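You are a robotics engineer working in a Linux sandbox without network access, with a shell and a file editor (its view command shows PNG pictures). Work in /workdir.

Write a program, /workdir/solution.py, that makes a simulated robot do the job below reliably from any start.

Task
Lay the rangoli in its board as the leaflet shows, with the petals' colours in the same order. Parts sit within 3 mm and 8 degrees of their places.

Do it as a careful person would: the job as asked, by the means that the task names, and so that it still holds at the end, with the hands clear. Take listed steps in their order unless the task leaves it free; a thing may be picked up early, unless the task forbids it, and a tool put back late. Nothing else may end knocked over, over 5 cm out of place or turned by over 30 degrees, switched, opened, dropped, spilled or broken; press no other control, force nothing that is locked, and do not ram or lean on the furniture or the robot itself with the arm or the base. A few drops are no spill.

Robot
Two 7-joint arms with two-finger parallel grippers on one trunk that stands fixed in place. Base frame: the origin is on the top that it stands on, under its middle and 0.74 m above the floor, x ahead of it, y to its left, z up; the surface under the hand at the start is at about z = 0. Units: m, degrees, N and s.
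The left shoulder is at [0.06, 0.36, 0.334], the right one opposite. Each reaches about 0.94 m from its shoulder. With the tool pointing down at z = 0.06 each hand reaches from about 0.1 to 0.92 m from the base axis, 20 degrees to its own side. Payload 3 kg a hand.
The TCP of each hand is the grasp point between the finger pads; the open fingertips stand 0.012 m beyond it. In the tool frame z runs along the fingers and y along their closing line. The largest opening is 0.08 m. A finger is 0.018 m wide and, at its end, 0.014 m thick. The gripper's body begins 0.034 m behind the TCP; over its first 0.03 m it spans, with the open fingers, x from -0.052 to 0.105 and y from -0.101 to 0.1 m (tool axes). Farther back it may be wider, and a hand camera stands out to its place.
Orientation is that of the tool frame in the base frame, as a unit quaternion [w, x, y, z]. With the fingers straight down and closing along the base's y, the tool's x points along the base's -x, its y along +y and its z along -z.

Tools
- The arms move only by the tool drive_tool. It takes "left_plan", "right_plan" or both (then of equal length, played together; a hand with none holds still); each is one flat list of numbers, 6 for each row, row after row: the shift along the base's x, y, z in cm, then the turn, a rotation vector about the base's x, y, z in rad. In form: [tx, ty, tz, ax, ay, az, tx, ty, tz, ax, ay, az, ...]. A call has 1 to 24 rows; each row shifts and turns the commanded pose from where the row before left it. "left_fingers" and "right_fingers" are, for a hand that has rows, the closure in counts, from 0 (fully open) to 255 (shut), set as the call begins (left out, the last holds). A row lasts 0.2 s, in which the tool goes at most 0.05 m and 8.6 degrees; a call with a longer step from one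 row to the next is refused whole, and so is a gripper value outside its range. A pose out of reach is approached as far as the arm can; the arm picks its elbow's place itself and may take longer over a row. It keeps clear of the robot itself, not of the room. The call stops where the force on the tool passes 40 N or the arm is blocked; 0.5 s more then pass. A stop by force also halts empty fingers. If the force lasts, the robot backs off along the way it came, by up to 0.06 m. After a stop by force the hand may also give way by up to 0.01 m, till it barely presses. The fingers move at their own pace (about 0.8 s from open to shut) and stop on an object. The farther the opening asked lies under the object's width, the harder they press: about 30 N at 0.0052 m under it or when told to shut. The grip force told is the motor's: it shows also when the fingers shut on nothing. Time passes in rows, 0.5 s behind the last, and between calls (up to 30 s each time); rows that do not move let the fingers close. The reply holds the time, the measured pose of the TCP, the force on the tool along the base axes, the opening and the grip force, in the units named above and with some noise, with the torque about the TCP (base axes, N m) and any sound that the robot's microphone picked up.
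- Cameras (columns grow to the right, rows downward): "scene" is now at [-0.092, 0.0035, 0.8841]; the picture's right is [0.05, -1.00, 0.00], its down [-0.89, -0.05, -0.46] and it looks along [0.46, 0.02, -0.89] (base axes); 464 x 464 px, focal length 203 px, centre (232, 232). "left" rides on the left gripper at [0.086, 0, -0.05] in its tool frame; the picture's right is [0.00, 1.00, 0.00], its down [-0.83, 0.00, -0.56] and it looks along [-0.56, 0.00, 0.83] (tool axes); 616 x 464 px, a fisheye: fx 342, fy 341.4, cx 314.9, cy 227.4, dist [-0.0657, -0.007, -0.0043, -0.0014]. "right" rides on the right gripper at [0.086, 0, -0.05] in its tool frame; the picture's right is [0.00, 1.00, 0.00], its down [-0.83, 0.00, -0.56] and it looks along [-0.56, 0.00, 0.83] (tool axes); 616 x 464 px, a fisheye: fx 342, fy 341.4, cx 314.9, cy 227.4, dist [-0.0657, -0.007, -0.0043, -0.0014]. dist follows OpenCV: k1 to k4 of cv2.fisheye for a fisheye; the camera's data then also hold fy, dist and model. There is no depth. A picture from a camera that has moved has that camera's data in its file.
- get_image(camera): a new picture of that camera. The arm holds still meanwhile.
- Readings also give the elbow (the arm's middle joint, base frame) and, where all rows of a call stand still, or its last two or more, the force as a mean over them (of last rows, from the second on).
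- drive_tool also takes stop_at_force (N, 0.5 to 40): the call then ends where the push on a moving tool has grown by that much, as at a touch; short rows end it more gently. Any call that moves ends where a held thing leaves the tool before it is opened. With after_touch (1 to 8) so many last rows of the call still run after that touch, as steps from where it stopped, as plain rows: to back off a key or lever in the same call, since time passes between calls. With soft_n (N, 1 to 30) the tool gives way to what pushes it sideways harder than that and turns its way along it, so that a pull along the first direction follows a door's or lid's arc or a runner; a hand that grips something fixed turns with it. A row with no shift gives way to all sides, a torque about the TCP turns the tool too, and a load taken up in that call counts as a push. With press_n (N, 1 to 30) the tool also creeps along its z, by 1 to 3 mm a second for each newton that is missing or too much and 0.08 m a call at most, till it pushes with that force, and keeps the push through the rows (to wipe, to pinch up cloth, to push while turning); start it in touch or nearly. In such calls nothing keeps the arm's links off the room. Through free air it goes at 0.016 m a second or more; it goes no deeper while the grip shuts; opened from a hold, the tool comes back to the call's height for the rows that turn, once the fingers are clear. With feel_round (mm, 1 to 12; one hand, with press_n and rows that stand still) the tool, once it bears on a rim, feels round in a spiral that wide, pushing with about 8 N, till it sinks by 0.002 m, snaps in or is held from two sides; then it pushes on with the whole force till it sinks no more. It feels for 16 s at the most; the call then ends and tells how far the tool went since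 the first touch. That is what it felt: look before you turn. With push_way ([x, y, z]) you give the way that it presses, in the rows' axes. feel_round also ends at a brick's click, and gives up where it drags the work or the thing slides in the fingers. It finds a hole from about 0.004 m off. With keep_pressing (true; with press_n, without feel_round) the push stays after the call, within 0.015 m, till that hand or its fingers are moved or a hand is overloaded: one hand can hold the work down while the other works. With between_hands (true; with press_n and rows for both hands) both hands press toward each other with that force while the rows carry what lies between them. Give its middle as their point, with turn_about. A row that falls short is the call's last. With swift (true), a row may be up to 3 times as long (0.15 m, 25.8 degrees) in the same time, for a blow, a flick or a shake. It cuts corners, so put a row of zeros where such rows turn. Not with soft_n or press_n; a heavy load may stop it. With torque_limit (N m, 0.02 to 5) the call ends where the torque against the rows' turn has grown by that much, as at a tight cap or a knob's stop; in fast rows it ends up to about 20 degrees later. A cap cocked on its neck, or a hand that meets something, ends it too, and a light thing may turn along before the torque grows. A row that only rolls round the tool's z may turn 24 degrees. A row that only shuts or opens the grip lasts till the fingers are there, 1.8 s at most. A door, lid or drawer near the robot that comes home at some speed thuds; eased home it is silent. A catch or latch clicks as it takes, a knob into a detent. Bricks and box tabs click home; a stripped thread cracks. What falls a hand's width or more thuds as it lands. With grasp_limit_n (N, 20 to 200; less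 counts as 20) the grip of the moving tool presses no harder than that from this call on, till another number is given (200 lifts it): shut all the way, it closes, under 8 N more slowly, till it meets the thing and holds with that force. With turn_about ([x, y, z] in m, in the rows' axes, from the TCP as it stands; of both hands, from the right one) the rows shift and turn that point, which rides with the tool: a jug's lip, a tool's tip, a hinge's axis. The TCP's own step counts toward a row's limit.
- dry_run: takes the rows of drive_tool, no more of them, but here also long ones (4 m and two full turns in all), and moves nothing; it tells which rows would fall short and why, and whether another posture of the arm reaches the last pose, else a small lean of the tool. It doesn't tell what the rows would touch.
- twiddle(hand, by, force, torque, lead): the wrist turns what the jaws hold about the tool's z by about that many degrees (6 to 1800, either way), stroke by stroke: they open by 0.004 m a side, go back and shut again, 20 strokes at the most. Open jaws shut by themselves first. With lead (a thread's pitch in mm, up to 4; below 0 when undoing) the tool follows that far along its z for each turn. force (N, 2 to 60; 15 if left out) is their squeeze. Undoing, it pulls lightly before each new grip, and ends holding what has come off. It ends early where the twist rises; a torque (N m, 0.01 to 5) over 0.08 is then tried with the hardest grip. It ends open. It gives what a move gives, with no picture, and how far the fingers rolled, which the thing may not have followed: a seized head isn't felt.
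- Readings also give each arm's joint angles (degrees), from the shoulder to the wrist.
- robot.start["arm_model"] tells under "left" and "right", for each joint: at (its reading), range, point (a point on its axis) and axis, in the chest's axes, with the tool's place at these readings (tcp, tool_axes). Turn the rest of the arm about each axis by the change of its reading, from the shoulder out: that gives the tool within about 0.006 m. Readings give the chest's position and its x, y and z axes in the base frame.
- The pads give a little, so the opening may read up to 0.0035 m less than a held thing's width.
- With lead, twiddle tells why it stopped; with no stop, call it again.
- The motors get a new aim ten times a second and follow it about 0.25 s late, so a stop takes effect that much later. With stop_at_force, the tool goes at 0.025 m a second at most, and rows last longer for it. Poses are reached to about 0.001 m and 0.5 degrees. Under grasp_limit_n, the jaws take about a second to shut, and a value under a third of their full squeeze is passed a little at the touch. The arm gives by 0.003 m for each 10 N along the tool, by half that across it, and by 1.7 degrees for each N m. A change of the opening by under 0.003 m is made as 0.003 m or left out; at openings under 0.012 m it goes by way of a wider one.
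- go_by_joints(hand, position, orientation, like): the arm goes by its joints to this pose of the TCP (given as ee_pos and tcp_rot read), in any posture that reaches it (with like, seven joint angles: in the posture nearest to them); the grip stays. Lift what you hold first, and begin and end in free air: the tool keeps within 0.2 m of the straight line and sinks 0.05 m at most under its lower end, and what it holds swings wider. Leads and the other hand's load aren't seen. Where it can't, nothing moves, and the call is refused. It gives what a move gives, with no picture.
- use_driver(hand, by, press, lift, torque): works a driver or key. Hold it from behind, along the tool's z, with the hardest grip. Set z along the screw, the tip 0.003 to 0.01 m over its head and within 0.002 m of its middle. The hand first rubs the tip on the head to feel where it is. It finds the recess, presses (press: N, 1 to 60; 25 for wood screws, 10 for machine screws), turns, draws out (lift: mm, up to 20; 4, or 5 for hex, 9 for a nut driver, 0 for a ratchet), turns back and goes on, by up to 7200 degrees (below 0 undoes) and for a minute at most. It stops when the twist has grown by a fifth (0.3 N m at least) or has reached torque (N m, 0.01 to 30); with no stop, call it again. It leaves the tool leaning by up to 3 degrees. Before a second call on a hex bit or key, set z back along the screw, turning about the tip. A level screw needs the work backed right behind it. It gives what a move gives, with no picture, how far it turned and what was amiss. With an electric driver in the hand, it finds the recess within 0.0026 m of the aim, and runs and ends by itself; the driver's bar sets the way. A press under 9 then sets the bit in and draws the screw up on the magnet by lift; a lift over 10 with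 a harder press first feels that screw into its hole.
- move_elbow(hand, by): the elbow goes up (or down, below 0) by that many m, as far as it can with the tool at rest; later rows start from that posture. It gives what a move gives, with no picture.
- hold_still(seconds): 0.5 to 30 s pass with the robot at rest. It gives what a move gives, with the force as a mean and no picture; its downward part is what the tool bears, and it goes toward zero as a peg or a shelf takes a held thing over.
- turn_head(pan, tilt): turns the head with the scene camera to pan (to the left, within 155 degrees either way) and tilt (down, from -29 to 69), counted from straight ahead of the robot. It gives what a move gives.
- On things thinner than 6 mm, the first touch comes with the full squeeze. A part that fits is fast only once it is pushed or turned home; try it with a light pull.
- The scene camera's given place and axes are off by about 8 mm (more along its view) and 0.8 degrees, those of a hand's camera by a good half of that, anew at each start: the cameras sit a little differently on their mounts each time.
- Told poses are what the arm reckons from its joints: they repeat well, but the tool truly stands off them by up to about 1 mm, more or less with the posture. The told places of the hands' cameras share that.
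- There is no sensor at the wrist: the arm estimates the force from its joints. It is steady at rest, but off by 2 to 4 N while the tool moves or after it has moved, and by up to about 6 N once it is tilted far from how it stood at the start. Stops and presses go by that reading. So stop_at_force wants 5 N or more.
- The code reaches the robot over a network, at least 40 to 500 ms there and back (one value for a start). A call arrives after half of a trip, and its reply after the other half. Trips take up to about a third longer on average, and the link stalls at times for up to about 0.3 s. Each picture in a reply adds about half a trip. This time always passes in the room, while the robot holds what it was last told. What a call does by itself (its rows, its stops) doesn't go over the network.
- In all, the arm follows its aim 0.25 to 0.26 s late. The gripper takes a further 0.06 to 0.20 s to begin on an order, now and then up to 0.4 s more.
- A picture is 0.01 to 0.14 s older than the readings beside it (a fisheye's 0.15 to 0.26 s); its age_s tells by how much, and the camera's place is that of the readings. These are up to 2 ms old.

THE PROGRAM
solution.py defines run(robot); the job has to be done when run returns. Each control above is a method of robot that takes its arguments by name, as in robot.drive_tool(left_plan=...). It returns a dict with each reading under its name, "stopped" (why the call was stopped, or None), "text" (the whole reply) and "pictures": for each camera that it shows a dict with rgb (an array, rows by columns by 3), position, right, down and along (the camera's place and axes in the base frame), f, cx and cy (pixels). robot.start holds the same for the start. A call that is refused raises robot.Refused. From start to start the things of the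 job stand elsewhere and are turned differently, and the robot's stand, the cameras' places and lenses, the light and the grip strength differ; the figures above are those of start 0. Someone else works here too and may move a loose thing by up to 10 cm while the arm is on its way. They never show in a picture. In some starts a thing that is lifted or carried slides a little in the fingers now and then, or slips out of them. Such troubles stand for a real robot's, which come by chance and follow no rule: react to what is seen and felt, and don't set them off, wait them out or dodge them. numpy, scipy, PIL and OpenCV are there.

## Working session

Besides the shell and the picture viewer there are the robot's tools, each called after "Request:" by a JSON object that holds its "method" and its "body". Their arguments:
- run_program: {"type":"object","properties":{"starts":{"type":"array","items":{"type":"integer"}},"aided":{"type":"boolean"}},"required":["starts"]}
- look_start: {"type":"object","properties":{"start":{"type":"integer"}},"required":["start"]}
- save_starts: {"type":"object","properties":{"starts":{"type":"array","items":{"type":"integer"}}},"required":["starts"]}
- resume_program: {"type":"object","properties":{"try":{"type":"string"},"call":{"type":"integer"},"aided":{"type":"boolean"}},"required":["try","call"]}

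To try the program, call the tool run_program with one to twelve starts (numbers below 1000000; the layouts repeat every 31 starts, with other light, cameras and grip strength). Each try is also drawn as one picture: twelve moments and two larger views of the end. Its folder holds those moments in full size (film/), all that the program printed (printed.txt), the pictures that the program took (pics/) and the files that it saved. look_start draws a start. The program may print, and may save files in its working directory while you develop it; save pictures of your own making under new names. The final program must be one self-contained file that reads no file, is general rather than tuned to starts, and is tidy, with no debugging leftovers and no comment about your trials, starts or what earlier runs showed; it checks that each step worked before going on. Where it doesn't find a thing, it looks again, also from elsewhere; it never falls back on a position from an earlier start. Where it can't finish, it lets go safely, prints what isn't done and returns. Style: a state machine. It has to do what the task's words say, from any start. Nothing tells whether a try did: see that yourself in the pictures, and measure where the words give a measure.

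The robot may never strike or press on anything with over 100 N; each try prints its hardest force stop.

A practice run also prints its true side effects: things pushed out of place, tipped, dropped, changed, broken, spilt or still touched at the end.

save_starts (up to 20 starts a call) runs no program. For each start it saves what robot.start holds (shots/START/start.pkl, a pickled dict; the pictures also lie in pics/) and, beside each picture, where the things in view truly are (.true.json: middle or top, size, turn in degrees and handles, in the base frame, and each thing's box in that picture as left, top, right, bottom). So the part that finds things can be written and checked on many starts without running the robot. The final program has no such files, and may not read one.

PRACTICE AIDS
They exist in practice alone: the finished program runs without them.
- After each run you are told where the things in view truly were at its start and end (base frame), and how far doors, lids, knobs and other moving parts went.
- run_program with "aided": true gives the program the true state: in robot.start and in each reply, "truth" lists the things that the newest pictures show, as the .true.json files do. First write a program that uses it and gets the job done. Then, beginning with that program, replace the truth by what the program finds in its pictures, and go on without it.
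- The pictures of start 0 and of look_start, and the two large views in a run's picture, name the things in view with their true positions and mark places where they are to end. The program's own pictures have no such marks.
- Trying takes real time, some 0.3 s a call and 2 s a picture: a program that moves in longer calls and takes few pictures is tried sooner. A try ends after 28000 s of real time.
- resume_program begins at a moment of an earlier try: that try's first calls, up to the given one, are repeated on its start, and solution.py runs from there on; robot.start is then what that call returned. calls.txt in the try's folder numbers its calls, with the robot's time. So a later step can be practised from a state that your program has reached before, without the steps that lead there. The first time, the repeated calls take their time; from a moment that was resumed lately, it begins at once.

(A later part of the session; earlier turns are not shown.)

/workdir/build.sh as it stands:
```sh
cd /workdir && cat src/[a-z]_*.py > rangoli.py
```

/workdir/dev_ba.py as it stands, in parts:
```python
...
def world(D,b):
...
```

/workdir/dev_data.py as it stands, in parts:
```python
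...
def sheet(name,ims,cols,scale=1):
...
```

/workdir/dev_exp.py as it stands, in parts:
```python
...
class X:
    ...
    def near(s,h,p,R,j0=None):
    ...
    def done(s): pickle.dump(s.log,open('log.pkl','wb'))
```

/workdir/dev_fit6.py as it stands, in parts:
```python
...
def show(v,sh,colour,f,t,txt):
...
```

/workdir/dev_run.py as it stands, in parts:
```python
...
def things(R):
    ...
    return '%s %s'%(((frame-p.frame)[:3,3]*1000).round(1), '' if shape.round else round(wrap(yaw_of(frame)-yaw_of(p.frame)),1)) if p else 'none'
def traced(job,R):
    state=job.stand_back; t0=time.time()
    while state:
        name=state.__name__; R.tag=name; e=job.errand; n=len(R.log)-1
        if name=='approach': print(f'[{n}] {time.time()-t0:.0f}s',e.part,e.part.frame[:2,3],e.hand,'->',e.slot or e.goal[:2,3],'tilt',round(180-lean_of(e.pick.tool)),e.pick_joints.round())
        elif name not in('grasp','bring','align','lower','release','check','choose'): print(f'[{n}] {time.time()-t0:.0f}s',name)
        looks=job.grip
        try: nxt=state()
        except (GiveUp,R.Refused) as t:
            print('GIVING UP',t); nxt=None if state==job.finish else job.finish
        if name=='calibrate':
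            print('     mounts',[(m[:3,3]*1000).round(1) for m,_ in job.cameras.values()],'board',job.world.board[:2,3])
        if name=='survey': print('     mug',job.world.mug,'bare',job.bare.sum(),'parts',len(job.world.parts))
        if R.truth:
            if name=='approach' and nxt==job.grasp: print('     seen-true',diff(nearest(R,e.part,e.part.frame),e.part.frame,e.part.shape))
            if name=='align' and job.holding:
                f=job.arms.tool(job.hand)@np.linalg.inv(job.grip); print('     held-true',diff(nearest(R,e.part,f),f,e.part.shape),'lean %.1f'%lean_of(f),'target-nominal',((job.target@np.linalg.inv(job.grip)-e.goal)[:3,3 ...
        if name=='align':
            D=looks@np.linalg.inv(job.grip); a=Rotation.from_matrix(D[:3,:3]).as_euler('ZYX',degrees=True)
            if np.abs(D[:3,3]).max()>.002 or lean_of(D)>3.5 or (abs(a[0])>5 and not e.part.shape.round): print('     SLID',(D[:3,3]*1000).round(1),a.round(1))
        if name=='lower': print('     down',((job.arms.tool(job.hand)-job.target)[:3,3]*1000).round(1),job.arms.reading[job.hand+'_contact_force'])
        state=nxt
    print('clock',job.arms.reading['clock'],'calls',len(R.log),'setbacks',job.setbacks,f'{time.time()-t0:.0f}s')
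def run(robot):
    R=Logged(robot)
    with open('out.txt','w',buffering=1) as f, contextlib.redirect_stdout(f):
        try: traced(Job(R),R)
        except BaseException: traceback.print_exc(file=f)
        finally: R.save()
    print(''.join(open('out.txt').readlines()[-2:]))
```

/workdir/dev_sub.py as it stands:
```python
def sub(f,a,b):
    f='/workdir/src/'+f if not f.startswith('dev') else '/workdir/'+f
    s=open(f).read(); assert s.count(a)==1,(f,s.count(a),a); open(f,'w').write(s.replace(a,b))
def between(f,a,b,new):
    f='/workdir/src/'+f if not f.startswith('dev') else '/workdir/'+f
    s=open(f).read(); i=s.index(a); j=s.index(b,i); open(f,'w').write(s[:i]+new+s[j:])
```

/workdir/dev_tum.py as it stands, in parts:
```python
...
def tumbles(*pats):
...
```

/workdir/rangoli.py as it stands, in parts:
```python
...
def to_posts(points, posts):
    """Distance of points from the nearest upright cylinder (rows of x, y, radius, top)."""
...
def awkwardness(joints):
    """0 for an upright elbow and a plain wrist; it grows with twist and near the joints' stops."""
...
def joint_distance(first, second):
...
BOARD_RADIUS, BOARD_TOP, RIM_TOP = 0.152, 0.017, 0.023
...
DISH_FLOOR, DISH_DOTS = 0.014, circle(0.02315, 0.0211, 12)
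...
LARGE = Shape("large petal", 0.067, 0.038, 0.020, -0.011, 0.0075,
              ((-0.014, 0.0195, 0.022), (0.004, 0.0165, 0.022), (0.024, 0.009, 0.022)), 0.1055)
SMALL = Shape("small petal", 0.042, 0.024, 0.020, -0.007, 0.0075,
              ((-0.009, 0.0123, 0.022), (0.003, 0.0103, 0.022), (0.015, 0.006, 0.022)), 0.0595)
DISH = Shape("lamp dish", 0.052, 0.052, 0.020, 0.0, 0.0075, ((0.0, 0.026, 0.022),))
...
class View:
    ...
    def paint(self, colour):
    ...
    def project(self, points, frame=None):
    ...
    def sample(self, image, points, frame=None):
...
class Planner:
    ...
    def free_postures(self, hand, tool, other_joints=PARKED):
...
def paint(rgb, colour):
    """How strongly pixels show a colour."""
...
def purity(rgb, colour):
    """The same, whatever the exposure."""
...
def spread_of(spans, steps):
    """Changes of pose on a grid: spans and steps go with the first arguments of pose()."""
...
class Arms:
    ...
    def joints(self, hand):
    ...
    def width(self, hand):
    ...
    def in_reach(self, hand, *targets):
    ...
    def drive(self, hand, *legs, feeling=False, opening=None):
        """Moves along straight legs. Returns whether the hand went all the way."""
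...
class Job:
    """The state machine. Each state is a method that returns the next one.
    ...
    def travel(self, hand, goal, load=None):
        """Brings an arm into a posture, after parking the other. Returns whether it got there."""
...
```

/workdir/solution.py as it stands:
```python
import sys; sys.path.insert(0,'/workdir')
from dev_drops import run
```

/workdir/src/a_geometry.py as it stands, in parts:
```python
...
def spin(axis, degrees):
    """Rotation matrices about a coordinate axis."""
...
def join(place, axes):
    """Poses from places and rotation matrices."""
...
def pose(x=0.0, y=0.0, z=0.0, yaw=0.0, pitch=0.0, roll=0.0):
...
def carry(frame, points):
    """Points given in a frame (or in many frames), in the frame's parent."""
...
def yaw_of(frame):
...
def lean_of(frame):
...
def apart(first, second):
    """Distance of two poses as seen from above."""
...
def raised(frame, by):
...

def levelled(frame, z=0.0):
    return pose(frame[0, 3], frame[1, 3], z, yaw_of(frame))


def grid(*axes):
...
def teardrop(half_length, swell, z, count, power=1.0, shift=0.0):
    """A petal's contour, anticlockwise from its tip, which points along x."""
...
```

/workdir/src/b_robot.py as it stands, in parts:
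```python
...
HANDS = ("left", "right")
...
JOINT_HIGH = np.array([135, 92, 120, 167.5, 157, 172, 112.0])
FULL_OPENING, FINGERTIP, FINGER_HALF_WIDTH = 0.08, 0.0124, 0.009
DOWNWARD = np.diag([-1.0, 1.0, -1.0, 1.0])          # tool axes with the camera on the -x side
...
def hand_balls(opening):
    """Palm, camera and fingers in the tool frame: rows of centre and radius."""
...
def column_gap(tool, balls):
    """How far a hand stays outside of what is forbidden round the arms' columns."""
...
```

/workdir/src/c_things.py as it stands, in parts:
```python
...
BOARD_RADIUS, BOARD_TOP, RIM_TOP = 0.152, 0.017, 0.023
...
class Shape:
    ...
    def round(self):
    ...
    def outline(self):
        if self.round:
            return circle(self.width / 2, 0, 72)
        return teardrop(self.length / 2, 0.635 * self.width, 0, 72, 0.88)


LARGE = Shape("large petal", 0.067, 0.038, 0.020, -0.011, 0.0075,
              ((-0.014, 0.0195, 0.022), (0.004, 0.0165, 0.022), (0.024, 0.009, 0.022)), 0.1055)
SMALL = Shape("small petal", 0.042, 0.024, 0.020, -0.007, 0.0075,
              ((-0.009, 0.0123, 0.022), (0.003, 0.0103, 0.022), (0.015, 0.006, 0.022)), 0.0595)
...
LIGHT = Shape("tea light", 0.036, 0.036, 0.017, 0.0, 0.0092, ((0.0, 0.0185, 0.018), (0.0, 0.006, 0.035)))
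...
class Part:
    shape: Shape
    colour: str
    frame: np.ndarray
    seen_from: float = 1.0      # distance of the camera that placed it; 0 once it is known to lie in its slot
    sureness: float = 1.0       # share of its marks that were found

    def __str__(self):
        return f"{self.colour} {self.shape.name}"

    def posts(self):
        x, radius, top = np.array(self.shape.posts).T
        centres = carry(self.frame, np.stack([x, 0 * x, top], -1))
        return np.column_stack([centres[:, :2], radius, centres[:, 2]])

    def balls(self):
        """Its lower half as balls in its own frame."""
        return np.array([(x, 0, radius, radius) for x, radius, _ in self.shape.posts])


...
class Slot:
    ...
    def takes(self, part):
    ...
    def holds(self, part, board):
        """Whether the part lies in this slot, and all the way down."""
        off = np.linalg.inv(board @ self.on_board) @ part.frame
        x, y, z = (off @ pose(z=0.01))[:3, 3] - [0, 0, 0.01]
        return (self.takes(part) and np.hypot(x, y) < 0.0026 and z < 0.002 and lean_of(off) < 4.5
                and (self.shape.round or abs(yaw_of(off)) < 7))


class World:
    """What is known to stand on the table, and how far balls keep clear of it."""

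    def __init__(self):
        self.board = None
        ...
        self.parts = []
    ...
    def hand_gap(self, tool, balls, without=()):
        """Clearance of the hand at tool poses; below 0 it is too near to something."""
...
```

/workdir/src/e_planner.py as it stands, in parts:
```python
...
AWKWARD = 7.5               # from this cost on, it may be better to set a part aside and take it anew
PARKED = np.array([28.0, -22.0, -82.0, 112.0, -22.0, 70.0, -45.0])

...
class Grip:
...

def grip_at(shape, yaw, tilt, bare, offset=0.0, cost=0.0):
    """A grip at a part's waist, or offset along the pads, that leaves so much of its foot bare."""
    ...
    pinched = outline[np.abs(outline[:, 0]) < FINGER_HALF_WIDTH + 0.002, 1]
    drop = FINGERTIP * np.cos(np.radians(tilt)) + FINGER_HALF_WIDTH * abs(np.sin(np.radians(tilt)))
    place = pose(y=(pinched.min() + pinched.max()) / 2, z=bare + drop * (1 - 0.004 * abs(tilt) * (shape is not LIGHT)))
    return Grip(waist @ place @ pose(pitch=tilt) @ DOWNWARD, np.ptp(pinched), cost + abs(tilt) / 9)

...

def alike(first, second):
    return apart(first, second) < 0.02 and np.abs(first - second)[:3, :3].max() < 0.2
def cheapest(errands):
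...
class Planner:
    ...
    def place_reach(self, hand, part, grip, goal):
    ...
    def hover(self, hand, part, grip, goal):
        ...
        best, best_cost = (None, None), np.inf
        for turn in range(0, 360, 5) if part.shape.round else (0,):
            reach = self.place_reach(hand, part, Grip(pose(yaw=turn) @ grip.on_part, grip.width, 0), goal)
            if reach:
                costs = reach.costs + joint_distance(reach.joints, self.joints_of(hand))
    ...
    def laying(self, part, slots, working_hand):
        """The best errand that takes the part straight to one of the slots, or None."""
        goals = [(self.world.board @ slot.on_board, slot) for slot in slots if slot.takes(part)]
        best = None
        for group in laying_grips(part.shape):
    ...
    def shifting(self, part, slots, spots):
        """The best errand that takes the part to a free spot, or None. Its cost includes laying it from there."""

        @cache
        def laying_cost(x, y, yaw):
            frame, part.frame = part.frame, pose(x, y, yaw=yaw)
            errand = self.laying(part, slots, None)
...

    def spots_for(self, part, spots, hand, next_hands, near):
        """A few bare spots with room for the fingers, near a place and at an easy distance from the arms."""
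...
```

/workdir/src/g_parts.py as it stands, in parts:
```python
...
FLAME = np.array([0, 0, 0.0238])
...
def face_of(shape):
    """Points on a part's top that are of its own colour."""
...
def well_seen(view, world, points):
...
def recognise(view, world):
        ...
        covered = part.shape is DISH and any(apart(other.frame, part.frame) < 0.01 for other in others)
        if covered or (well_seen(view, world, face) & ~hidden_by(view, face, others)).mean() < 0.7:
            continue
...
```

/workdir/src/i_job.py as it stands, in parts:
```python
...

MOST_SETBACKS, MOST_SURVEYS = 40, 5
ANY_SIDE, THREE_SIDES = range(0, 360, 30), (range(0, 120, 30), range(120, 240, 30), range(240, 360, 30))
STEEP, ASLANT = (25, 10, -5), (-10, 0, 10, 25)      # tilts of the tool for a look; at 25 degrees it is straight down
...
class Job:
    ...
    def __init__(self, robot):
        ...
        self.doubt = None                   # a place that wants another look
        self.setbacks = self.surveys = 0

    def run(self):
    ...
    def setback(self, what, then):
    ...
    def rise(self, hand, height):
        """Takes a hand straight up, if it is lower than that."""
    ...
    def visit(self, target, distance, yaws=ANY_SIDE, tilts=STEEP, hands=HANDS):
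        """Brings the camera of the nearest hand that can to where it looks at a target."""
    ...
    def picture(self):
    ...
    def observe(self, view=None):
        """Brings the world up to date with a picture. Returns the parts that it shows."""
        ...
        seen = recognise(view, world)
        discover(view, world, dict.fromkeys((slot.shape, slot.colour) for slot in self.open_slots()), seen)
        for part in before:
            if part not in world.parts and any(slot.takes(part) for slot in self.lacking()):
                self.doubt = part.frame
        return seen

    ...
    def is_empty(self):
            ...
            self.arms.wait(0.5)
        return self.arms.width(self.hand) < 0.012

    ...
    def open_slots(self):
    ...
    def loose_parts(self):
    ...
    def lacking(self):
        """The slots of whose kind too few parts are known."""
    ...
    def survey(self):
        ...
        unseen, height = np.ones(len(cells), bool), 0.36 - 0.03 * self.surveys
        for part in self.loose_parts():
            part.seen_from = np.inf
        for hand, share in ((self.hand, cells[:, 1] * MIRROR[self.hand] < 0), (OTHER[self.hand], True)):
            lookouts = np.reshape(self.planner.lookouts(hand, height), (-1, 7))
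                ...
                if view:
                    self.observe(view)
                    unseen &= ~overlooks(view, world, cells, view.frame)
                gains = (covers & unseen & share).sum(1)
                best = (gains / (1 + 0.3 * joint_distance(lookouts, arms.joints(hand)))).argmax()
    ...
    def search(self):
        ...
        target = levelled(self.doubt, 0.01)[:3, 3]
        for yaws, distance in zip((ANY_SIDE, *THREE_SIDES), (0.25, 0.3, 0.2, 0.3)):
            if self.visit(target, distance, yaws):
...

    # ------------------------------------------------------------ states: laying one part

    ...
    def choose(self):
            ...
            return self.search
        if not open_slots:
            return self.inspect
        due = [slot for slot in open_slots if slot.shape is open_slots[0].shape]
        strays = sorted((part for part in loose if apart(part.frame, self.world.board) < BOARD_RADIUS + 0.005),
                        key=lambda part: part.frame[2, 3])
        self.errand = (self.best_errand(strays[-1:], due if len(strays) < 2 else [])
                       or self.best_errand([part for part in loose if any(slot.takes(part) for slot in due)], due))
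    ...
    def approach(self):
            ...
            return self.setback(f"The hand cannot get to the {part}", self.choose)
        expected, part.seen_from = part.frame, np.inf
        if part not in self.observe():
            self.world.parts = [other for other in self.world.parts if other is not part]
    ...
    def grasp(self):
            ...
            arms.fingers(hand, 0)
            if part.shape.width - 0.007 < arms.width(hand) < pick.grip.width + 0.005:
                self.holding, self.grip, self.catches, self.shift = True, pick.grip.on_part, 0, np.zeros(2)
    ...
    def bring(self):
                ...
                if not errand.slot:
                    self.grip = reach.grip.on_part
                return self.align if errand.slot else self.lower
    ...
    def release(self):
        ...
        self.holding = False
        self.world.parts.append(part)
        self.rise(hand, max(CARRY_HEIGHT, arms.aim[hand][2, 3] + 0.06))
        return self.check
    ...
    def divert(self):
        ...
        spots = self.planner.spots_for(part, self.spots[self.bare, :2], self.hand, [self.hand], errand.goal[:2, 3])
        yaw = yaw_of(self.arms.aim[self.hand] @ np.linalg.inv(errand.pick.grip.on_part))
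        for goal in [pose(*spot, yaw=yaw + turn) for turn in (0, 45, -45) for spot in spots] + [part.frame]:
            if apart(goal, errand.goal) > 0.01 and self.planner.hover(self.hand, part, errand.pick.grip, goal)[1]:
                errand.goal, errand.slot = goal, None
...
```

View /workdir/pics/t.png

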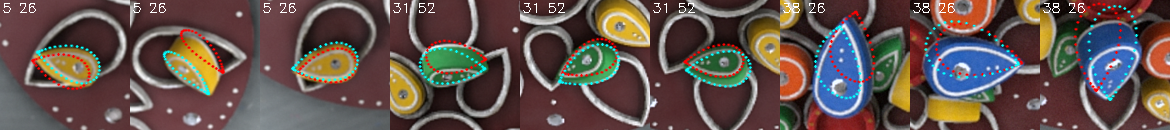

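```bash
cd /workdir; cat > src/g_tumbled.py <<'E'


# ---------------------------------------------------------------- finding a part that has tumbled

LEAST_PURITY = {"red": 0.33, "orange": 0.22}        # of colours that are near the board's; 0.12 for the others


def skin(shape, colour):
    """A part's surface in patches about its middle. For each colour: their places, and their normals times their areas."""
    rim, up = shape.outline()[::3], np.array([0, 0, shape.height / 2])
    outward = np.cross(np.roll(rim, -1, 0) - np.roll(rim, 1, 0), [0, 0, 0.5])
    sectors = (rim * outward).sum(1, keepdims=True) * [0, 0, 1 / 3]
    foot = colour if shape.round else "white"
    patches = [(colour if level > -0.7 else foot, rim + level * up, outward * shape.height / 5)
               for level in np.linspace(-0.8, 0.8, 5)]
    patches += [(name, share * rim + side * up, side * share * sectors)
                for name, side in ((colour, 1), (foot, -1)) for share in (1 / 6, 1 / 2, 5 / 6)]
    if shape is LIGHT:
        patches.append(("yellow", np.tile(FLAME - up, (6, 1)), 2e-4 * np.vstack([np.eye(3), -np.eye(3)])))
    return {name: [np.vstack([patch[i] for patch in patches if patch[0] == name]) for i in (1, 2)]
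            for name, _, _ in patches}


def evidence(view, world, colour):
    """An image that is above 0 where a colour shows apart from the known parts, and below 0 where it surely does not."""
    if colour == "white":
        broad = cv2.morphologyEx(view.paint("white"), cv2.MORPH_OPEN, np.ones((11, 11)))
        around = cv2.medianBlur(np.minimum(broad, 255).astype(np.uint8), 151)
        image = np.clip(3 * (broad / (around + np.float32(25)) - 1), -0.5, 0.5)
    else:
        own = cv2.morphologyEx(purity(view.rgb, colour), cv2.MORPH_CLOSE, np.ones((5, 5)))
        image = np.clip((own - LEAST_PURITY.get(colour, 0.12)) / 0.08, -1, 1)
    for part in world.parts:
        covered = np.zeros_like(view.clear)
        corners = view.project(carry(part.frame, 1.15 * part.shape.hull()))
        cv2.fillConvexPoly(covered, cv2.convexHull(corners.astype(np.int32)), 1)
        of_like_colour = part.shape.round or purity(view.sample(view.rgb, carry(part.frame, face_of(part.shape))), colour).mean() > 0.1
        image[(covered > 0) & (of_like_colour or image < 0)] = 0
    return cv2.GaussianBlur(image * view.clear, (0, 0), 1.5)


def odd_places(views, world, shape, colour):
    """The few places where pictures show most of a part's colour that no known part accounts for."""
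    cells = (spread_of((0.66, 0.66, 0), (0.006, 0.006, 1)) + world.board[:3, 3] + [0, 0, 0.012]).reshape(221, 221, 3)
    cells[np.linalg.norm(cells[..., :2] - world.board[:2, 3], axis=-1) < BOARD_RADIUS, 2] += RIM_TOP
    total, count = np.zeros((2, *cells.shape[:2]))
    for view in views:
        seen = np.linalg.norm(cells - view.place, axis=-1) < 0.48
        seen[seen] = well_seen(view, world, cells[seen])
        total += seen * view.sample(np.maximum(evidence(view, world, "yellow" if shape is LIGHT else colour), 0), cells)
        count += seen
    core, around = (cv2.GaussianBlur(total / np.maximum(count, 1.5), (0, 0), cells_wide) for cells_wide in (1.3, 5))
    strength = core - 1.5 * around
    peaks = (strength > 0.02) & (strength == cv2.dilate(strength, np.ones((11, 11))))
    return cells[peaks][np.argsort(-strength[peaks])][:3]


def fit_tumbled(views, world, shape, colour, near):
    """The part that lies anyhow near a place, or None.

    Of many random poses, those whose surface best covers its colours in all pictures are varied less and less.
    """
    patches, random = skin(shape, colour), np.random.default_rng(0)
    images = [{name: evidence(view, world, name) for name in patches} for view in views]

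    def scores(frames):
        total = np.zeros(len(frames))
        for view, shown in zip(views, images):
            sight = carry(np.linalg.inv(frames), view.place[None])[:, 0]
            sight /= np.linalg.norm(sight, axis=1, keepdims=True)
            for name, (places, areas) in patches.items():
                total += (np.maximum(sight @ areas.T, 0) * view.sample(shown[name], carry(frames, places))).sum(1)
        return total / (len(views) * shape.width * shape.length)

    frames = join(near + random.normal(0, 0.01, (3000, 3)), Rotation.random(3000, random).as_matrix())
    for spread in np.geomspace(1, 0.1, 10):
        best = frames[np.argsort(-scores(frames))[:int(200 * spread)]]
        changes = random.normal(0, spread, (11 * len(best), 6)) * [0.005, 0.005, 0.005, 20, 20, 20]
        frames = np.vstack([best, np.repeat(best, 11, 0) @ pose(*changes.T)])
    if scores(best[:1]) < 0.2:
        return None
    return Part(shape, colour, best[0] @ pose(z=-shape.height / 2), tumbled=True)
E
python - <<'E'
from dev_sub import *
sub('c_things.py','''        return teardrop(self.length / 2, 0.635 * self.width, 0, 72, 0.88)
''','''        return teardrop(self.length / 2, 0.635 * self.width, 0, 72, 0.88)

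    def hull(self):
        x, _, top = self.posts[-1]
        return np.vstack([self.outline(), self.outline() + [0, 0, self.height], (x, 0, top)])
''')
sub('c_things.py','''    sureness: float = 1.0       # share of its marks that were found
''','''    sureness: float = 1.0       # share of its marks that were found
    tumbled: bool = False       # it does not stand as it should, and its pose is known only roughly
''')
between('c_things.py','''        centres = carry(self.frame, np.stack([x, 0 * x, top], -1))''','''
    def balls(self)''','''        centres = carry(self.frame, np.stack([x, 0 * x, top / 2], -1))
        leaning, upright = np.hypot(*self.frame[:2, 2]), abs(self.frame[2, 2])
        return np.column_stack([centres[:, :2], np.hypot(radius, leaning * top / 2),
                                centres[:, 2] + upright * top / 2 + leaning * radius])
''')
sub('c_things.py','return (self.takes(part) and np.hypot(x, y)','return (self.takes(part) and not part.tumbled and np.hypot(x, y)')
sub('a_geometry.py','''def levelled(''','''def moved_to(frame, spot, turn):
    """A pose at the same height over another spot, turned about the vertical."""
    return join([*spot, frame[2, 3]], spin(2, turn) @ frame[:3, :3])


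def levelled(''')
sub('e_planner.py','''def grip_at(''','''def tips_below(tilt):
    """How far the fingertips' lowest corner lies under the TCP."""
    return FINGERTIP * np.cos(np.radians(tilt)) + FINGER_HALF_WIDTH * abs(np.sin(np.radians(tilt)))


def grip_at(''')
sub('e_planner.py','''    drop = FINGERTIP * np.cos(np.radians(tilt)) + FINGER_HALF_WIDTH * abs(np.sin(np.radians(tilt)))
    place = pose(y=(pinched.min() + pinched.max()) / 2, z=bare + drop * (1 - 0.004 * abs(tilt) * (shape is not LIGHT)))
''','''    height = bare + tips_below(tilt) * (1 - 0.004 * abs(tilt) * (shape is not LIGHT))
    place = pose(y=(pinched.min() + pinched.max()) / 2, z=height)
''')
sub('e_planner.py','''def alike(''','''def righting_grips(part):
    """Grips with level jaws for a part that lies anyhow: across it, along it or by its faces."""
    shape, hull = part.shape, carry(part.frame, part.shape.hull())
    wall = abs(part.frame[2, 2]) * shape.height / 2         # how far up from a pinch's middle the jaws find a hold
    pinches = [(pose(shape.waist * (yaw % 180 == 0), 0, shape.height / 2, yaw), wall)
               for yaw in range(0, 360, 15 if shape.round else 90)]
    if shape is not LIGHT:
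        pinches += [(pose(shape.waist / 2, 0, shape.height / 2, roll=roll), shape.width / 3) for roll in (90, -90)]
    for pinch, hold in pinches:
        middle, closing = (part.frame @ pinch)[:3, 3], (part.frame @ pinch)[:3, 1]
        if abs(closing[2]) > (0.15 if shape.round and hold == wall else 0.72):
            continue
        level = pose(*middle, yaw=np.degrees(np.arctan2(-closing[0], closing[1])))
        across = carry(np.linalg.inv(level), hull)[:, 1]
        hold -= abs(closing[2]) * np.ptp(across) / 2
        for tilt in RIGHTING_TILTS:
            for lift in np.arange(0, hold + tips_below(tilt) - 0.002, 0.002):
                tool = level @ pose(y=(across.min() + across.max()) / 2, z=lift, pitch=tilt) @ DOWNWARD
                if carry(np.linalg.inv(tool), hull)[:, 2].min() > -PALM_DEPTH:
                    yield Grip(np.linalg.inv(part.frame) @ tool, np.ptp(across),
                               abs(tilt) / 30 + 150 * lift + 4 * abs(closing[2]) + 20 * np.ptp(across))


def righted(shape, grip, tilt):
    """The pose of a held part just over the table when the tool has this tilt, and the cost of letting it go there."""
    tool = pose(pitch=tilt) @ DOWNWARD
    frame, balls = tool @ np.linalg.inv(grip.on_part), hand_balls(grip.width)
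    part_low = carry(frame, shape.hull())[:, 2].min()
    low = min(part_low, (carry(tool, balls[:, :3])[:, 2] - balls[:, 3]).min() - 0.0035)
    on_end = 0 if shape.round else abs(frame[2, 0])
    return raised(frame, -low), max(lean_of(frame), 15) / 8 + abs(tilt) / 30 + 150 * (part_low - low) + 2 * on_end


def alike(''')
sub('e_planner.py','''PARKED = ''','''RIGHTING_TILTS = (0, 15, -15, 30, -28, 45, 55)
PARKED = ''')
sub('b_robot.py','FULL_OPENING, FINGERTIP, FINGER_HALF_WIDTH = 0.08, 0.0124, 0.009','FULL_OPENING, FINGERTIP, FINGER_HALF_WIDTH, PALM_DEPTH = 0.08, 0.0124, 0.009, 0.031')
sub('e_planner.py','''        for turn in range(0, 360, 5) if part.shape.round else (0,):
            reach = self.place_reach(hand, part, Grip(pose(yaw=turn) @ grip.on_part, grip.width, 0), goal)
''','''        for turn in range(0, 360, 5) if part.shape.round or part.tumbled else (0,):
            reach = self.place_reach(hand, part, grip, moved_to(goal, goal[:2, 3], turn))
''')
sub('e_planner.py','''        goals = [(self.world.board @ slot.on_board, slot) for slot in slots if slot.takes(part)]
''','''        goals = [(self.world.board @ slot.on_board, slot) for slot in slots if slot.takes(part) and not part.tumbled]
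''')
sub('e_planner.py','''Its cost includes laying it from there."""

''','''Its cost includes laying it from there."""
        if part.tumbled:
            return self.righting(part, spots)

''')
sub('e_planner.py','''    def spots_for(''','''    def righting(self, part, spots):
        """The best errand that takes a tumbled part to a free spot, turned as far upright as one grip allows."""
        spots = {hand: self.spots_for(part, spots, hand, [hand], part.frame[:2, 3]) for hand in HANDS}
        choices = [(grip, *righted(part.shape, grip, tilt)) for grip in righting_grips(part) for tilt in RIGHTING_TILTS
                   if self.world.hand_gap(part.frame @ grip.on_part, hand_balls(grip.width + 0.005), [part]) >= 0]
        errands = []
        for grip, frame, cost in sorted(choices, key=lambda choice: choice[0].cost + choice[2]):
            for hand in HANDS:
                goals = [(moved_to(frame, spot, turn), None) for spot in spots[hand][:2] for turn in range(0, 360, 45)]
                errand = cheapest(self.errands(part, hand, [[grip]], goals))
                if errand:
                    errand.cost += cost
                    errands.append(errand)
            if len(errands) > 8:
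                break
        return cheapest(errands)

    def spots_for(''')
sub('g_parts.py','''        if covered or (well_seen''','''        if covered or part.tumbled or (well_seen''')
sub('i_job.py','''        self.setbacks = self.surveys = 0
''','''        self.looks = []                     # the pictures of the last survey or search
        self.setbacks = self.surveys = 0
''')
sub('i_job.py','''        for part in self.loose_parts():
            part.seen_from = np.inf
''','''        world.parts, self.looks = [part for part in world.parts if not part.tumbled], []
        for part in self.loose_parts():
            part.seen_from = np.inf
''')
sub('i_job.py','''                    self.observe(view)
                    unseen''','''                    self.observe(view)
                    self.looks.append(view)
                    unseen''')
between('i_job.py','''        for yaws, distance in zip((ANY_SIDE, *THREE_SIDES)''','''    # ------------------------------------------------------------ states: laying one part''','''        self.looks = []
        for yaws, tilts in ((ANY_SIDE, STEEP), *((yaws, ASLANT) for yaws in THREE_SIDES)):
            if self.visit(target, 0.25, yaws, tilts):
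                self.looks.append(self.picture())
                self.observe(self.looks[-1])
                if not self.lacking():
                    break
        self.doubt = None
        return self.choose

    def examine(self):
        """A lacking part may have tumbled. Where its colour has shown, it is looked at from three sides."""
        looks, self.looks, world = self.looks, [], self.world
        for shape, colour in kinds_of(self.lacking()):
            for place in odd_places(looks, world, shape, colour):
                views = [self.picture() for yaws in THREE_SIDES if self.visit(place, 0.2, yaws, ASLANT)]
                for view in views:
                    self.observe(view)
                if (shape, colour) not in kinds_of(self.lacking()):
                    break
                part = len(views) > 1 and fit_tumbled(views, world, shape, colour, place)
                if part:
                    world.parts.append(part)
                    return self.setback(f"The {part} has tumbled", self.choose)
        return self.choose

''')
sub('i_job.py','dict.fromkeys((slot.shape, slot.colour) for slot in self.open_slots())','kinds_of(self.open_slots())')
sub('c_things.py','''class World:''','''def kinds_of(slots):
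    return list(dict.fromkeys((slot.shape, slot.colour) for slot in slots))


class World:''')
sub('i_job.py','''        if not open_slots:
            return self.inspect
''','''        if not open_slots:
            return self.inspect
        if self.looks and self.lacking():
            return self.examine
''')
sub('i_job.py','''        strays = sorted((part for part in loose if apart(part.frame, self.world.board) < BOARD_RADIUS + 0.005),
                        key=lambda part: part.frame[2, 3])
''','''        strays = [part for part in loose if part.tumbled or apart(part.frame, self.world.board) < BOARD_RADIUS + 0.005]
        strays.sort(key=lambda part: part.posts()[0, 3])
''')
sub('i_job.py','''        expected, part.seen_from = part.frame, np.inf
''','''        self.looks = []
        if part.tumbled:
            return self.grasp
        expected, part.seen_from = part.frame, np.inf
''')
sub('i_job.py','''            if part.shape.width - 0.007 < arms.width(hand) < pick.grip.width + 0.005:''','''            narrowest = EMPTY_WIDTH if part.tumbled else part.shape.width - 0.007
            if narrowest < arms.width(hand) < pick.grip.width + 0.005:''')
sub('i_job.py','''        self.doubt = part.frame
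        return self.setback(f"The fingers have''','''        if part.tumbled:
            self.world.parts.remove(part)
        self.doubt = part.frame
        return self.setback(f"The fingers have''')
sub('i_job.py','self.arms.width(self.hand) < 0.012','self.arms.width(self.hand) < EMPTY_WIDTH')
sub('i_job.py','''MOST_SETBACKS, MOST_SURVEYS = 40, 5
''','''MOST_SETBACKS, MOST_SURVEYS = 60, 5
EMPTY_WIDTH = 0.012
''')
sub('i_job.py','self.grip = reach.grip.on_part','self.grip = grip.on_part')
sub('i_job.py','''        self.world.parts.append(part)
        self.rise(hand, max(''','''        if not part.tumbled:
            self.world.parts.append(part)
        self.rise(hand, max(''')
between('i_job.py','''        yaw = yaw_of(self.arms.aim[self.hand] @ np''','''            if apart(goal, errand.goal) > 0.01''','''        held = self.arms.aim[self.hand] @ np.linalg.inv(errand.pick.grip.on_part)
        standing = errand.goal if part.tumbled else levelled(held)
        for goal in [moved_to(standing, spot, turn) for turn in (0, 45, -45) for spot in spots] + [part.frame]:
''')
E
sh build.sh; cat > dev_t.py <<'E'
from dev_tum import *
import time
for k,(vs,sh,colour,t,w) in enumerate(tumbles('022*')):
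    t0=time.time(); C=np.array(t['centre'])
    # other tumbled parts of the experiment are unknown: rank by distance
    P=odd_places(vs,w,sh,colour); d=np.linalg.norm(P-C,axis=1); t1=time.time()
    if not len(P) or d.min()>.03: print(k,t['name'],t['tilt'],'NO PLACE',d); continue
    p=fit_tumbled(vs[1:],w,sh,colour,P[d.argmin()]); t2=time.time()
    if not p: print(k,t['name'],t['tilt'],'NO FIT'); continue
    f=p.frame; e=(carry(f,np.array([[0,0,.0167 if sh is LIGHT else .01]]))[0]-C)*1000
    w.parts.append(p); J={h:PARKED.copy() for h in HANDS}; Pl=Planner(w,lambda h:J[h],lambda h,T:column_gap(T,hand_balls(.04))>.006)
    spots=grid(np.arange(.1,.66,.02),np.arange(-.7,.7,.02)); spots=spots[np.linalg.norm(spots-w.board[:2,3],axis=1)<.38]
    E=Pl.righting(p,spots); t3=time.time()
    tl=lambda T:round(np.degrees(np.arcsin(-T[2,0]))*-1)
    print(k,colour[0]+sh.name[0],'B' if C[2]>.024 else 'T',t['tilt'],round(lean_of(f)),'rank',d.argmin(),'of',len(P),'%.0f'%(d.min()*1000),'err',round(np.abs(e).max()),'%.1f %.1f %.1fs'%(t1-t0,t2-t1,t3-t2),
      E and f"w{E.pick.grip.width*1000:.0f}/{E.pick.opening*1000:.0f} z{E.pick.tool[2,3]*1000:.0f} tilt {tl(E.pick.tool)}>{tl(E.goal@E.pick.grip.on_part)} lean {lean_of(E.goal):.0f} cost {E.cost:.1f}")
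E
OMP_NUM_THREADS=1 python dev_t.py
```

```text
0 rl T 152 157 rank 0 of 3 16 err 3 0.6 1.0 4.3s w52/70 z18 tilt -28>55 lean 74 cost 14.6
1 gs B 111 109 rank 0 of 1 7 err 3 0.5 1.0 3.3s w27/45 z38 tilt 0>15 lean 109 cost 18.6
2 gs B 14 12 rank 0 of 2 7 err 1 0.5 1.0 4.0s w27/45 z38 tilt 0>0 lean 12 cost 5.4
3 pl B 108 107 rank 1 of 3 20 err 1 0.4 1.2 4.8s w67/80 z41 tilt -28>45 lean 34 cost 10.2
4 pl T 180 177 rank 2 of 3 18 err 1 0.4 1.2 3.9s w68/80 z22 tilt 55>-28 lean 94 cost 19.9
5 ys B 26 13 rank 0 of 2 6 err 2 0.5 1.1 4.2s w27/45 z38 tilt 0>0 lean 13 cost 5.8
6 gs T 90 80 rank 0 of 2 4 err 1 0.5 1.0 4.0s w42/60 z17 tilt 45>-15 lean 20 cost 9.0
7 pl B 180 179 rank 0 of 1 17 err 1 0.5 1.0 3.7s w67/80 z38 tilt 55>-28 lean 96 cost 18.9
8 ol T 90 94 rank 0 of 1 16 err 2 0.5 1.1 4.3s w67/80 z17 tilt -28>45 lean 21 cost 8.7
9 wt B 19 27 rank 0 of 2 4 err 0 0.5 1.1 4.1s w37/55 z37 tilt 0>15 lean 12 cost 5.3
10 ys T 90 90 rank 0 of 2 4 err 2 0.4 1.1 4.1s w22/40 z17 tilt 0>0 lean 90 cost 14.5
11 gs T 90 29 rank 0 of 2 5 err 0 0.5 0.9 3.8s w44/62 z15 tilt 0>15 lean 14 cost 6.0
12 ys T 90 85 rank 0 of 1 2 err 1 0.5 1.0 3.1s w42/47 z18 tilt -15>45 lean 25 cost 9.8
13 ol T 90 88 rank 0 of 3 9 err 2 0.4 1.3 3.7s w23/41 z38 tilt 0>0 lean 88 cost 15.8
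14 pl T 180 177 rank 1 of 2 23 err 0 0.5 1.1 4.6s w68/80 z16 tilt 45>-28 lean 106 cost 19.5
15 gs B 126 128 rank 0 of 1 7 err 1 0.5 1.1 3.5s w32/50 z38 tilt 0>15 lean 126 cost 21.5
16 ys T 90 18 rank 0 of 2 2 err 2 0.5 0.9 3.9s w28/46 z15 tilt 0>0 lean 18 cost 5.5
17 ys T 90 88 rank 1 of 2 5 err 1 0.5 0.9 3.3s w42/60 z16 tilt 45>-28 lean 15 cost 8.6
18 gs B 90 88 rank 0 of 3 8 err 1 0.4 0.9 3.5s w23/41 z37 tilt 0>0 lean 88 cost 14.2
19 ol T 90 95 rank 0 of 1 12 err 2 0.4 1.0 3.6s w67/80 z18 tilt 45>-28 lean 22 cost 9.1
20 pl B 160 159 rank 0 of 1 28 err 1 0.4 1.1 2.8s w69/77 z44 tilt -28>55 lean 78 cost 19.1
21 gs T 90 90 rank 0 of 1 2 err 1 0.5 1.0 3.1s w42/60 z18 tilt -15>45 lean 30 cost 9.9
22 pl B 180 177 rank 0 of 1 27 err 1 0.4 1.0 3.1s w68/80 z38 tilt 55>-28 lean 96 cost 19.9
23 bl B 90 88 rank 0 of 1 16 err 2 0.5 1.0 3.9s w66/80 z40 tilt -28>45 lean 15 cost 9.8
24 ys T 90 86 rank 0 of 1 4 err 2 0.5 1.0 3.8s w42/60 z16 tilt 45>-28 lean 13 cost 8.5
25 ys T 90 84 rank 0 of 1 3 err 1 0.5 1.0 3.0s w42/60 z18 tilt 45>-28 lean 11 cost 8.9
26 large blue petal 154 NO PLACE [0.033]
27 pl B 10 14 rank 0 of 1 14 err 2 0.4 1.1 4.3s w41/59 z38 tilt 0>0 lean 14 cost 5.8
28 bl T 90 87 rank 0 of 1 21 err 2 0.5 1.0 4.9s w66/80 z19 tilt -15>45 lean 27 cost 10.2
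29 ys B 39 41 rank 0 of 1 6 err 1 0.5 1.0 2.9s w43/61 z38 tilt 0>30 lean 12 cost 7.2
30 gs T 180 179 rank 0 of 1 17 err 1 0.5 1.1 4.2s w42/60 z15 tilt -15>45 lean 121 cost 20.9
31 gs B 52 20 rank 0 of 2 5 err 5 0.5 1.1 4.1s w29/47 z37 tilt 0>15 lean 16 cost 7.6
32 large blue petal 180 NO PLACE [0.03]
33 pl T 180 178 rank 0 of 1 20 err 2 0.5 1.0 4.6s w67/80 z16 tilt 45>-28 lean 106 cost 19.4
34 pl T 21 14 rank 0 of 3 11 err 1 0.6 1.3 4.0s w38/56 z37 tilt 0>15 lean 1 cost 6.9
35 wt T 92 96 rank 0 of 1 9 err 1 0.5 1.1 2.4s w36/54 z18 tilt 45>-28 lean 23 cost 9.3
36 gs B 16 19 rank 0 of 1 7 err 1 0.5 1.0 4.0s w27/32 z38 tilt 15>0 lean 10 cost 6.7
37 ys B 51 53 rank 0 of 3 5 err 3 0.5 1.0 2.9s w42/60 z43 tilt 15>55 lean 13 cost 8.6
38 bl B 26 25 rank 0 of 1 10 err 14 0.5 1.2 0.7s None
```

```bash
cd /workdir; python - <<'E'
from dev_sub import *
between('g_tumbled.py','''    rim, up = shape.outline()''','''    if shape is LIGHT:''','''    rim, up = shape.outline()[::3], np.array([0, 0, shape.height / 2])
    outward = np.cross(np.roll(rim, -1, 0) - np.roll(rim, 1, 0), [0, 0, 0.5])
    inner = rim - RING_WIDTH * outward / np.linalg.norm(outward, axis=1, keepdims=True)
    pale = colour if shape.round else "white"
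    patches = [(colour if level > -0.7 else pale, rim + level * up, outward * shape.height / 5)
               for level in np.linspace(-0.8, 0.8, 5)]
    rings = [rim, inner, 2 * inner - rim, inner - rim / 2, 0 * rim]
    for side, names in ((1, (colour, pale, colour, colour)), (-1, [pale] * 4)):
        for name, first, second in zip(names, rings, rings[1:]):
            ring = (first + second) / 2
            areas = np.cross(first - second, np.roll(ring, -1, 0) - np.roll(ring, 1, 0)) / 2
            patches.append((name, ring + side * up, side * areas))
''')
sub('g_tumbled.py','''0.12 for the others
''','''0.12 for the others
RING_WIDTH = 0.0031                                 # of a petal's white line, and of the coloured border round it
''')
between('g_tumbled.py','''        broad = cv2''','''    for part in world.parts:''','''        around = cv2.medianBlur(np.minimum(view.paint("white"), 255).astype(np.uint8), 151)
        image = np.clip(3 * (view.paint("white") / (around + np.float32(25)) - 1), -0.5, 0.5)
    else:
        image = np.clip((purity(view.rgb, colour) - LEAST_PURITY.get(colour, 0.12)) / 0.08, -1, 1)
''')
sub('g_tumbled.py','(0, 0), 1.5)','(0, 0), 1.2)')
sub('g_tumbled.py','near + random.normal(0, 0.01, (3000, 3))','near + random.normal(0, (0.015, 0.015, 0.008), (4000, 3))')
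sub('g_tumbled.py','Rotation.random(3000','Rotation.random(4000')
sub('g_tumbled.py','np.geomspace(1, 0.1, 10)','np.geomspace(1.2, 0.1, 14)')
sub('g_tumbled.py','''    if scores(best[:1]) < 0.2:
        return None
    return Part(shape, colour, best[0] @ pose(z=-shape.height / 2), tumbled=True)''','''    sureness = scores(best[:1])[0]
    return Part(shape, colour, best[0] @ pose(z=-shape.height / 2), 1.0, sureness, True) if sureness > 0.15 else None''')
sub('e_planner.py','''    return raised(frame, -low), max(lean_of(frame), 15) / 8 + abs(tilt) / 30 + 150 * (part_low - low) + 2 * on_end
''','''    turns_left = np.interp(lean_of(frame), (15, 30, 70, 100, 125, 180), (0, 0.15, 0.9, 1.1, 1.9, 2.1))
    return raised(frame, -low), 10 * turns_left + abs(tilt) / 30 + 150 * (part_low - low) + 2 * on_end
''')
E
sh build.sh; cat > dev_t2.py <<'E'
from dev_tum import *
from dev_fit6 import show
import rangoli,time
ims=[]; rng=np.random.default_rng(1); S=[];F=[]; t0=time.time()
for k,(vs,sh,colour,t,w) in enumerate(tumbles('022*')):
    C=np.array(t['centre']); P=odd_places(vs,w,sh,colour); d=np.linalg.norm(P-C,axis=1)
    if not len(P) or d.min()>.045: print(k,t['name'],t['tilt'],'NO PLACE',d); continue
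    p=rangoli.fit_tumbled(vs[1:],w,sh,colour,P[d.argmin()])
    if not p: print(k,t['name'],t['tilt'],'NO FIT'); continue
    f=p.frame; e=(carry(f,np.array([[0,0,.0167 if sh is LIGHT else .01]]))[0]-C)*1000; S.append(round(p.sureness,2))
    if np.abs(e).max()>3.5 or abs(lean_of(f)-t['tilt'])>10:
        print(k,t['name'],t['tilt'],round(lean_of(f)),e.round(),round(p.sureness,2)); ims+=[show(v,sh,colour,f,t,f"{k} {t['tilt']}") for v in (vs+vs)[1:4]]
    if k%3==0:
        w.parts.append(p); q=rangoli.fit_tumbled(vs[1:],w,sh,colour,C+[.03,.03,0]); F.append(q and round(q.sureness,2))
print(np.sort(S),[f for f in F],time.time()-t0)
if ims: sheet('t.png',ims,9)
E
OMP_NUM_THREADS=1 python dev_t2.py
```

```text
0 lamp dish 152 21 [ 2. -0. -4.] 0.4
36 small green petal 16 29 [-5. -7.  2.] 0.31
38 large blue petal 26 51 [  3.  -2. -19.] 0.32
[0.31 0.32 0.33 0.33 0.33 0.36 0.39 0.4  0.4  0.4  0.41 0.42 0.42 0.44 0.44 0.46 0.47 0.48 0.49 0.52 0.54 0.56 0.57 0.58 0.59 0.59 0.61 0.61 0.63 0.64 0.64 0.66 0.66 0.67 0.67 0.67 0.71 0.72 0.74] [None, None, None, None, None, None, np.float64(0.22), np.float64(0.21), None, None, None, None, None] 114.8577651977539
```

View /workdir/pics/t.png

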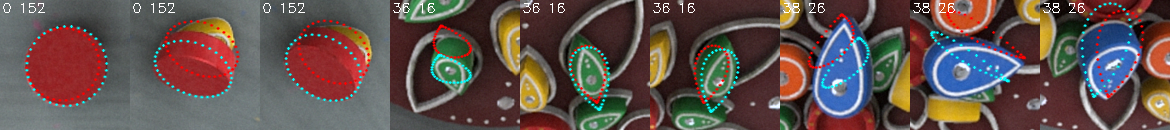

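```bash
cd /workdir; python - <<'E'
from dev_sub import *
sub('g_tumbled.py','''    return {name: [np.vstack''','''    if shape is DISH:
        patches.append(("yellow", DISH_DOTS - up, np.tile([0, 0, 5e-5], (len(DISH_DOTS), 1))))
    return {name: [np.vstack''')
between('g_tumbled.py','''        of_like_colour =''','''    return cv2.GaussianBlur''','''        has_colour = colour in ("white", part.colour, *{DISH: ("yellow", "orange"), LIGHT: ("yellow",)}.get(part.shape, ("red",)))
        image[(covered > 0) & (has_colour or image < 0)] = 0
''')
between('g_tumbled.py','''    patches, random = skin''','''        for view, shown in zip''','''    patches, random = skin(shape, colour), np.random.default_rng(0)
    images = [{name: evidence(view, world, name) for name in patches} for view in views]
    if shape is DISH:
        for shown in images:
            shown["yellow"] = cv2.dilate(shown["yellow"], np.ones((15, 15)))
    body = 0.9 * (shape.hull()[::6] - [0, 0, shape.height / 2])
    around = [post for part in world.parts if apart(part.frame, pose(*near)) < 0.1 for post in part.posts()]
    around += [(*world.board[:2, 3], BOARD_RADIUS, BOARD_TOP), (*near[:2], 1, 0)]

    def scores(frames):
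        total = np.zeros(len(frames))
''')
sub('g_tumbled.py','''        return total / (len(views) * shape.width * shape.length)
''','''        sunk = np.minimum(to_posts(carry(frames, body), around), 0).min(1)
        return total / (len(views) * shape.width * shape.length) + 30 * sunk
''')
sub('g_tumbled.py','sureness > 0.15','sureness > 0.2')
s=open('dev_t2.py').read()
s=s.replace("    if k%3==0:","""    for d in [x for x in w.parts if x.shape.round and np.linalg.norm(x.frame[:3,3]-C)<.13]:
        w2=World(); w2.__dict__.update(w.__dict__); w2.parts=[x for x in w.parts if x is not d]+[p]
        q=rangoli.fit_tumbled(vs[1:],w2,d.shape,d.colour,d.frame[:3,3]+[0,0,.01]); print('   upright',d,q and (round(lean_of(q.frame)),round(apart(q.frame,d.frame)*1000),round(q.sureness,2)),end='')
    if k%3==0:""")
open('dev_t2.py','w').write(s)
E
sh build.sh; OMP_NUM_THREADS=1 python dev_t2.py | sed 's/np.float64//g'
```

```text
   upright white tea light (8, 2, (0.55))   upright white tea light (7, 1, (0.38))   upright red lamp dish (2, 1, (0.83))   upright white tea light (5, 1, (0.61))   upright red lamp dish (3, 2, (0.64))   upright white tea light (5, 2, (0.36))   upright red lamp dish (3, 3, (0.87))   upright white tea light (7, 1, (0.57))   upright white tea light (12, 3, (0.3))   upright red lamp dish (2, 1, (0.6))   upright white tea light (4, 0, (0.51))   upright red lamp dish (1, 1, (0.69))   upright red lamp dish (2, 0, (0.81))   upright red lamp dish (1, 2, (0.62))[0.33 0.33 0.33 0.36 0.37 0.39 0.4  0.4  0.41 0.42 0.43 0.44 0.44 0.44 0.46 0.48 0.48 0.49 0.53 0.54 0.54 0.55 0.58 0.58 0.59 0.59 0.61 0.61 0.63 0.64 0.64 0.65 0.66 0.66 0.67 0.67 0.71 0.72 0.73] [None, None, None, None, None, None, None, None, None, None, None, None, None] 130.802250623703
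```

```bash
cd /workdir; python - <<'E'
from dev_sub import *
sub('dev_run.py','def traced(job,R):','def traced(job,R,hook=None):')
sub('dev_run.py','''        name=state.__name__;''','''        if hook: state=hook(job,R,state)
        name=state.__name__;''')
sub('dev_run.py',"e.pick_joints.round())","e.pick_joints.round(),*(('RIGHTING w%.0f z%.0f tilt2 %.0f lean %.0f>%.0f'%(e.pick.grip.width*1e3,e.pick.tool[2,3]*1e3,180-lean_of(e.goal@e.pick.grip.on_part),lean_of(e.part.frame),lean_of(e.goal)),) if e.part.tumbled else ()))")
sub('dev_run.py',"        if R.truth:\n","""        if R.truth:
            if name in('examine','search'):
                T=[t for t in things(R) if t.get('tilt',0)>4 and any(k in t['name'] for k in('petal','dish','light'))]
                if T: print('     TRUE',[(t['name'],t['centre'],t['tilt']) for t in T],'FIT',[(str(p),carry(p.frame,np.array([[0,0,.01]]))[0].round(3).tolist(),round(lean_of(p.frame))) for p in job.loose_parts() if lean_of(p.frame)>4 or p.tumbled])
            if name=='grasp' and e.part.tumbled: print('     width',job.arms.width(job.hand))
""")
sub('dev_run.py','def run(robot):','def run(robot,hook=None):')
sub('dev_run.py','traced(Job(R),R)','traced(Job(R),R,hook)')
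E
cat > dev_inject.py <<'E'
"""the whole job, with some parts let go on purpose"""
import dev_run
from dev_run import *
def run(robot):
    rng=np.random.default_rng(int(abs(robot.start['left_ee_pos'][0])*1e4+time.time())); left=[4]; done=[]
    def hook(job,R,state):
        e=job.errand
        if state!=job.align or not left[0] or e.slot in done: return state
        done.append(e.slot)
        if rng.random()>{DISH:.25,LIGHT:.3,SMALL:.33,LARGE:.4}[e.part.shape]: return state
        left[0]-=1; R.tag='drop'; w,A,h=job.world,job.arms,job.hand; top=A.aim[h]
        for _ in range(20):
            a=rng.uniform(0,6.28); r=.17*rng.random()**.5; end=top.copy(); end[:3,3]=*(w.board[:2,3]+r*np.array([np.cos(a),np.sin(a)])),rng.uniform(.09,.11)
            if apart(end,top)<.13 and A.in_reach(h,end) and w.hand_gap(end,hand_balls(.08))>.005: break
        else: end=top
        if rng.random()<.3:
            for s in job.planner.spots_for(e.part,job.spots[job.bare,:2],h,[h],top[:2,3]+rng.normal(0,.15,2)):
                T=pose(*s,.11,yaw=rng.uniform(0,360),pitch=rng.uniform(45,60),roll=rng.uniform(-35,35))@DOWNWARD; J=job.planner.free_postures(h,T)
                if len(J) and w.hand_gap(T,hand_balls(.08))>.015 and job.travel(h,J[(awkwardness(J)+joint_distance(J,A.joints(h))).argmin()]): break
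            top=A.aim[h]; end=top.copy()
        d=(end-top)[:3,3]; d[2]=0; d=d/max(np.linalg.norm(d),1e-6); v=rng.uniform(.05,.2)
        A.drive(h,(pose(*(-d*v*.35))@end,.15)); A.drive(h,(pose(*(d*v*.25))@end,v),opening=.08)
        print('DROP',e.part,'r=%.3f'%apart(end,w.board)); return job.dropped
    dev_run.run(robot,hook)
E
printf "import sys; sys.path.insert(0,'/workdir')\nfrom dev_inject import run\n" > /tmp/stub_inject.py; cp /tmp/stub_inject.py solution.py; python -c "import solution"
```

```text
(no output)
```

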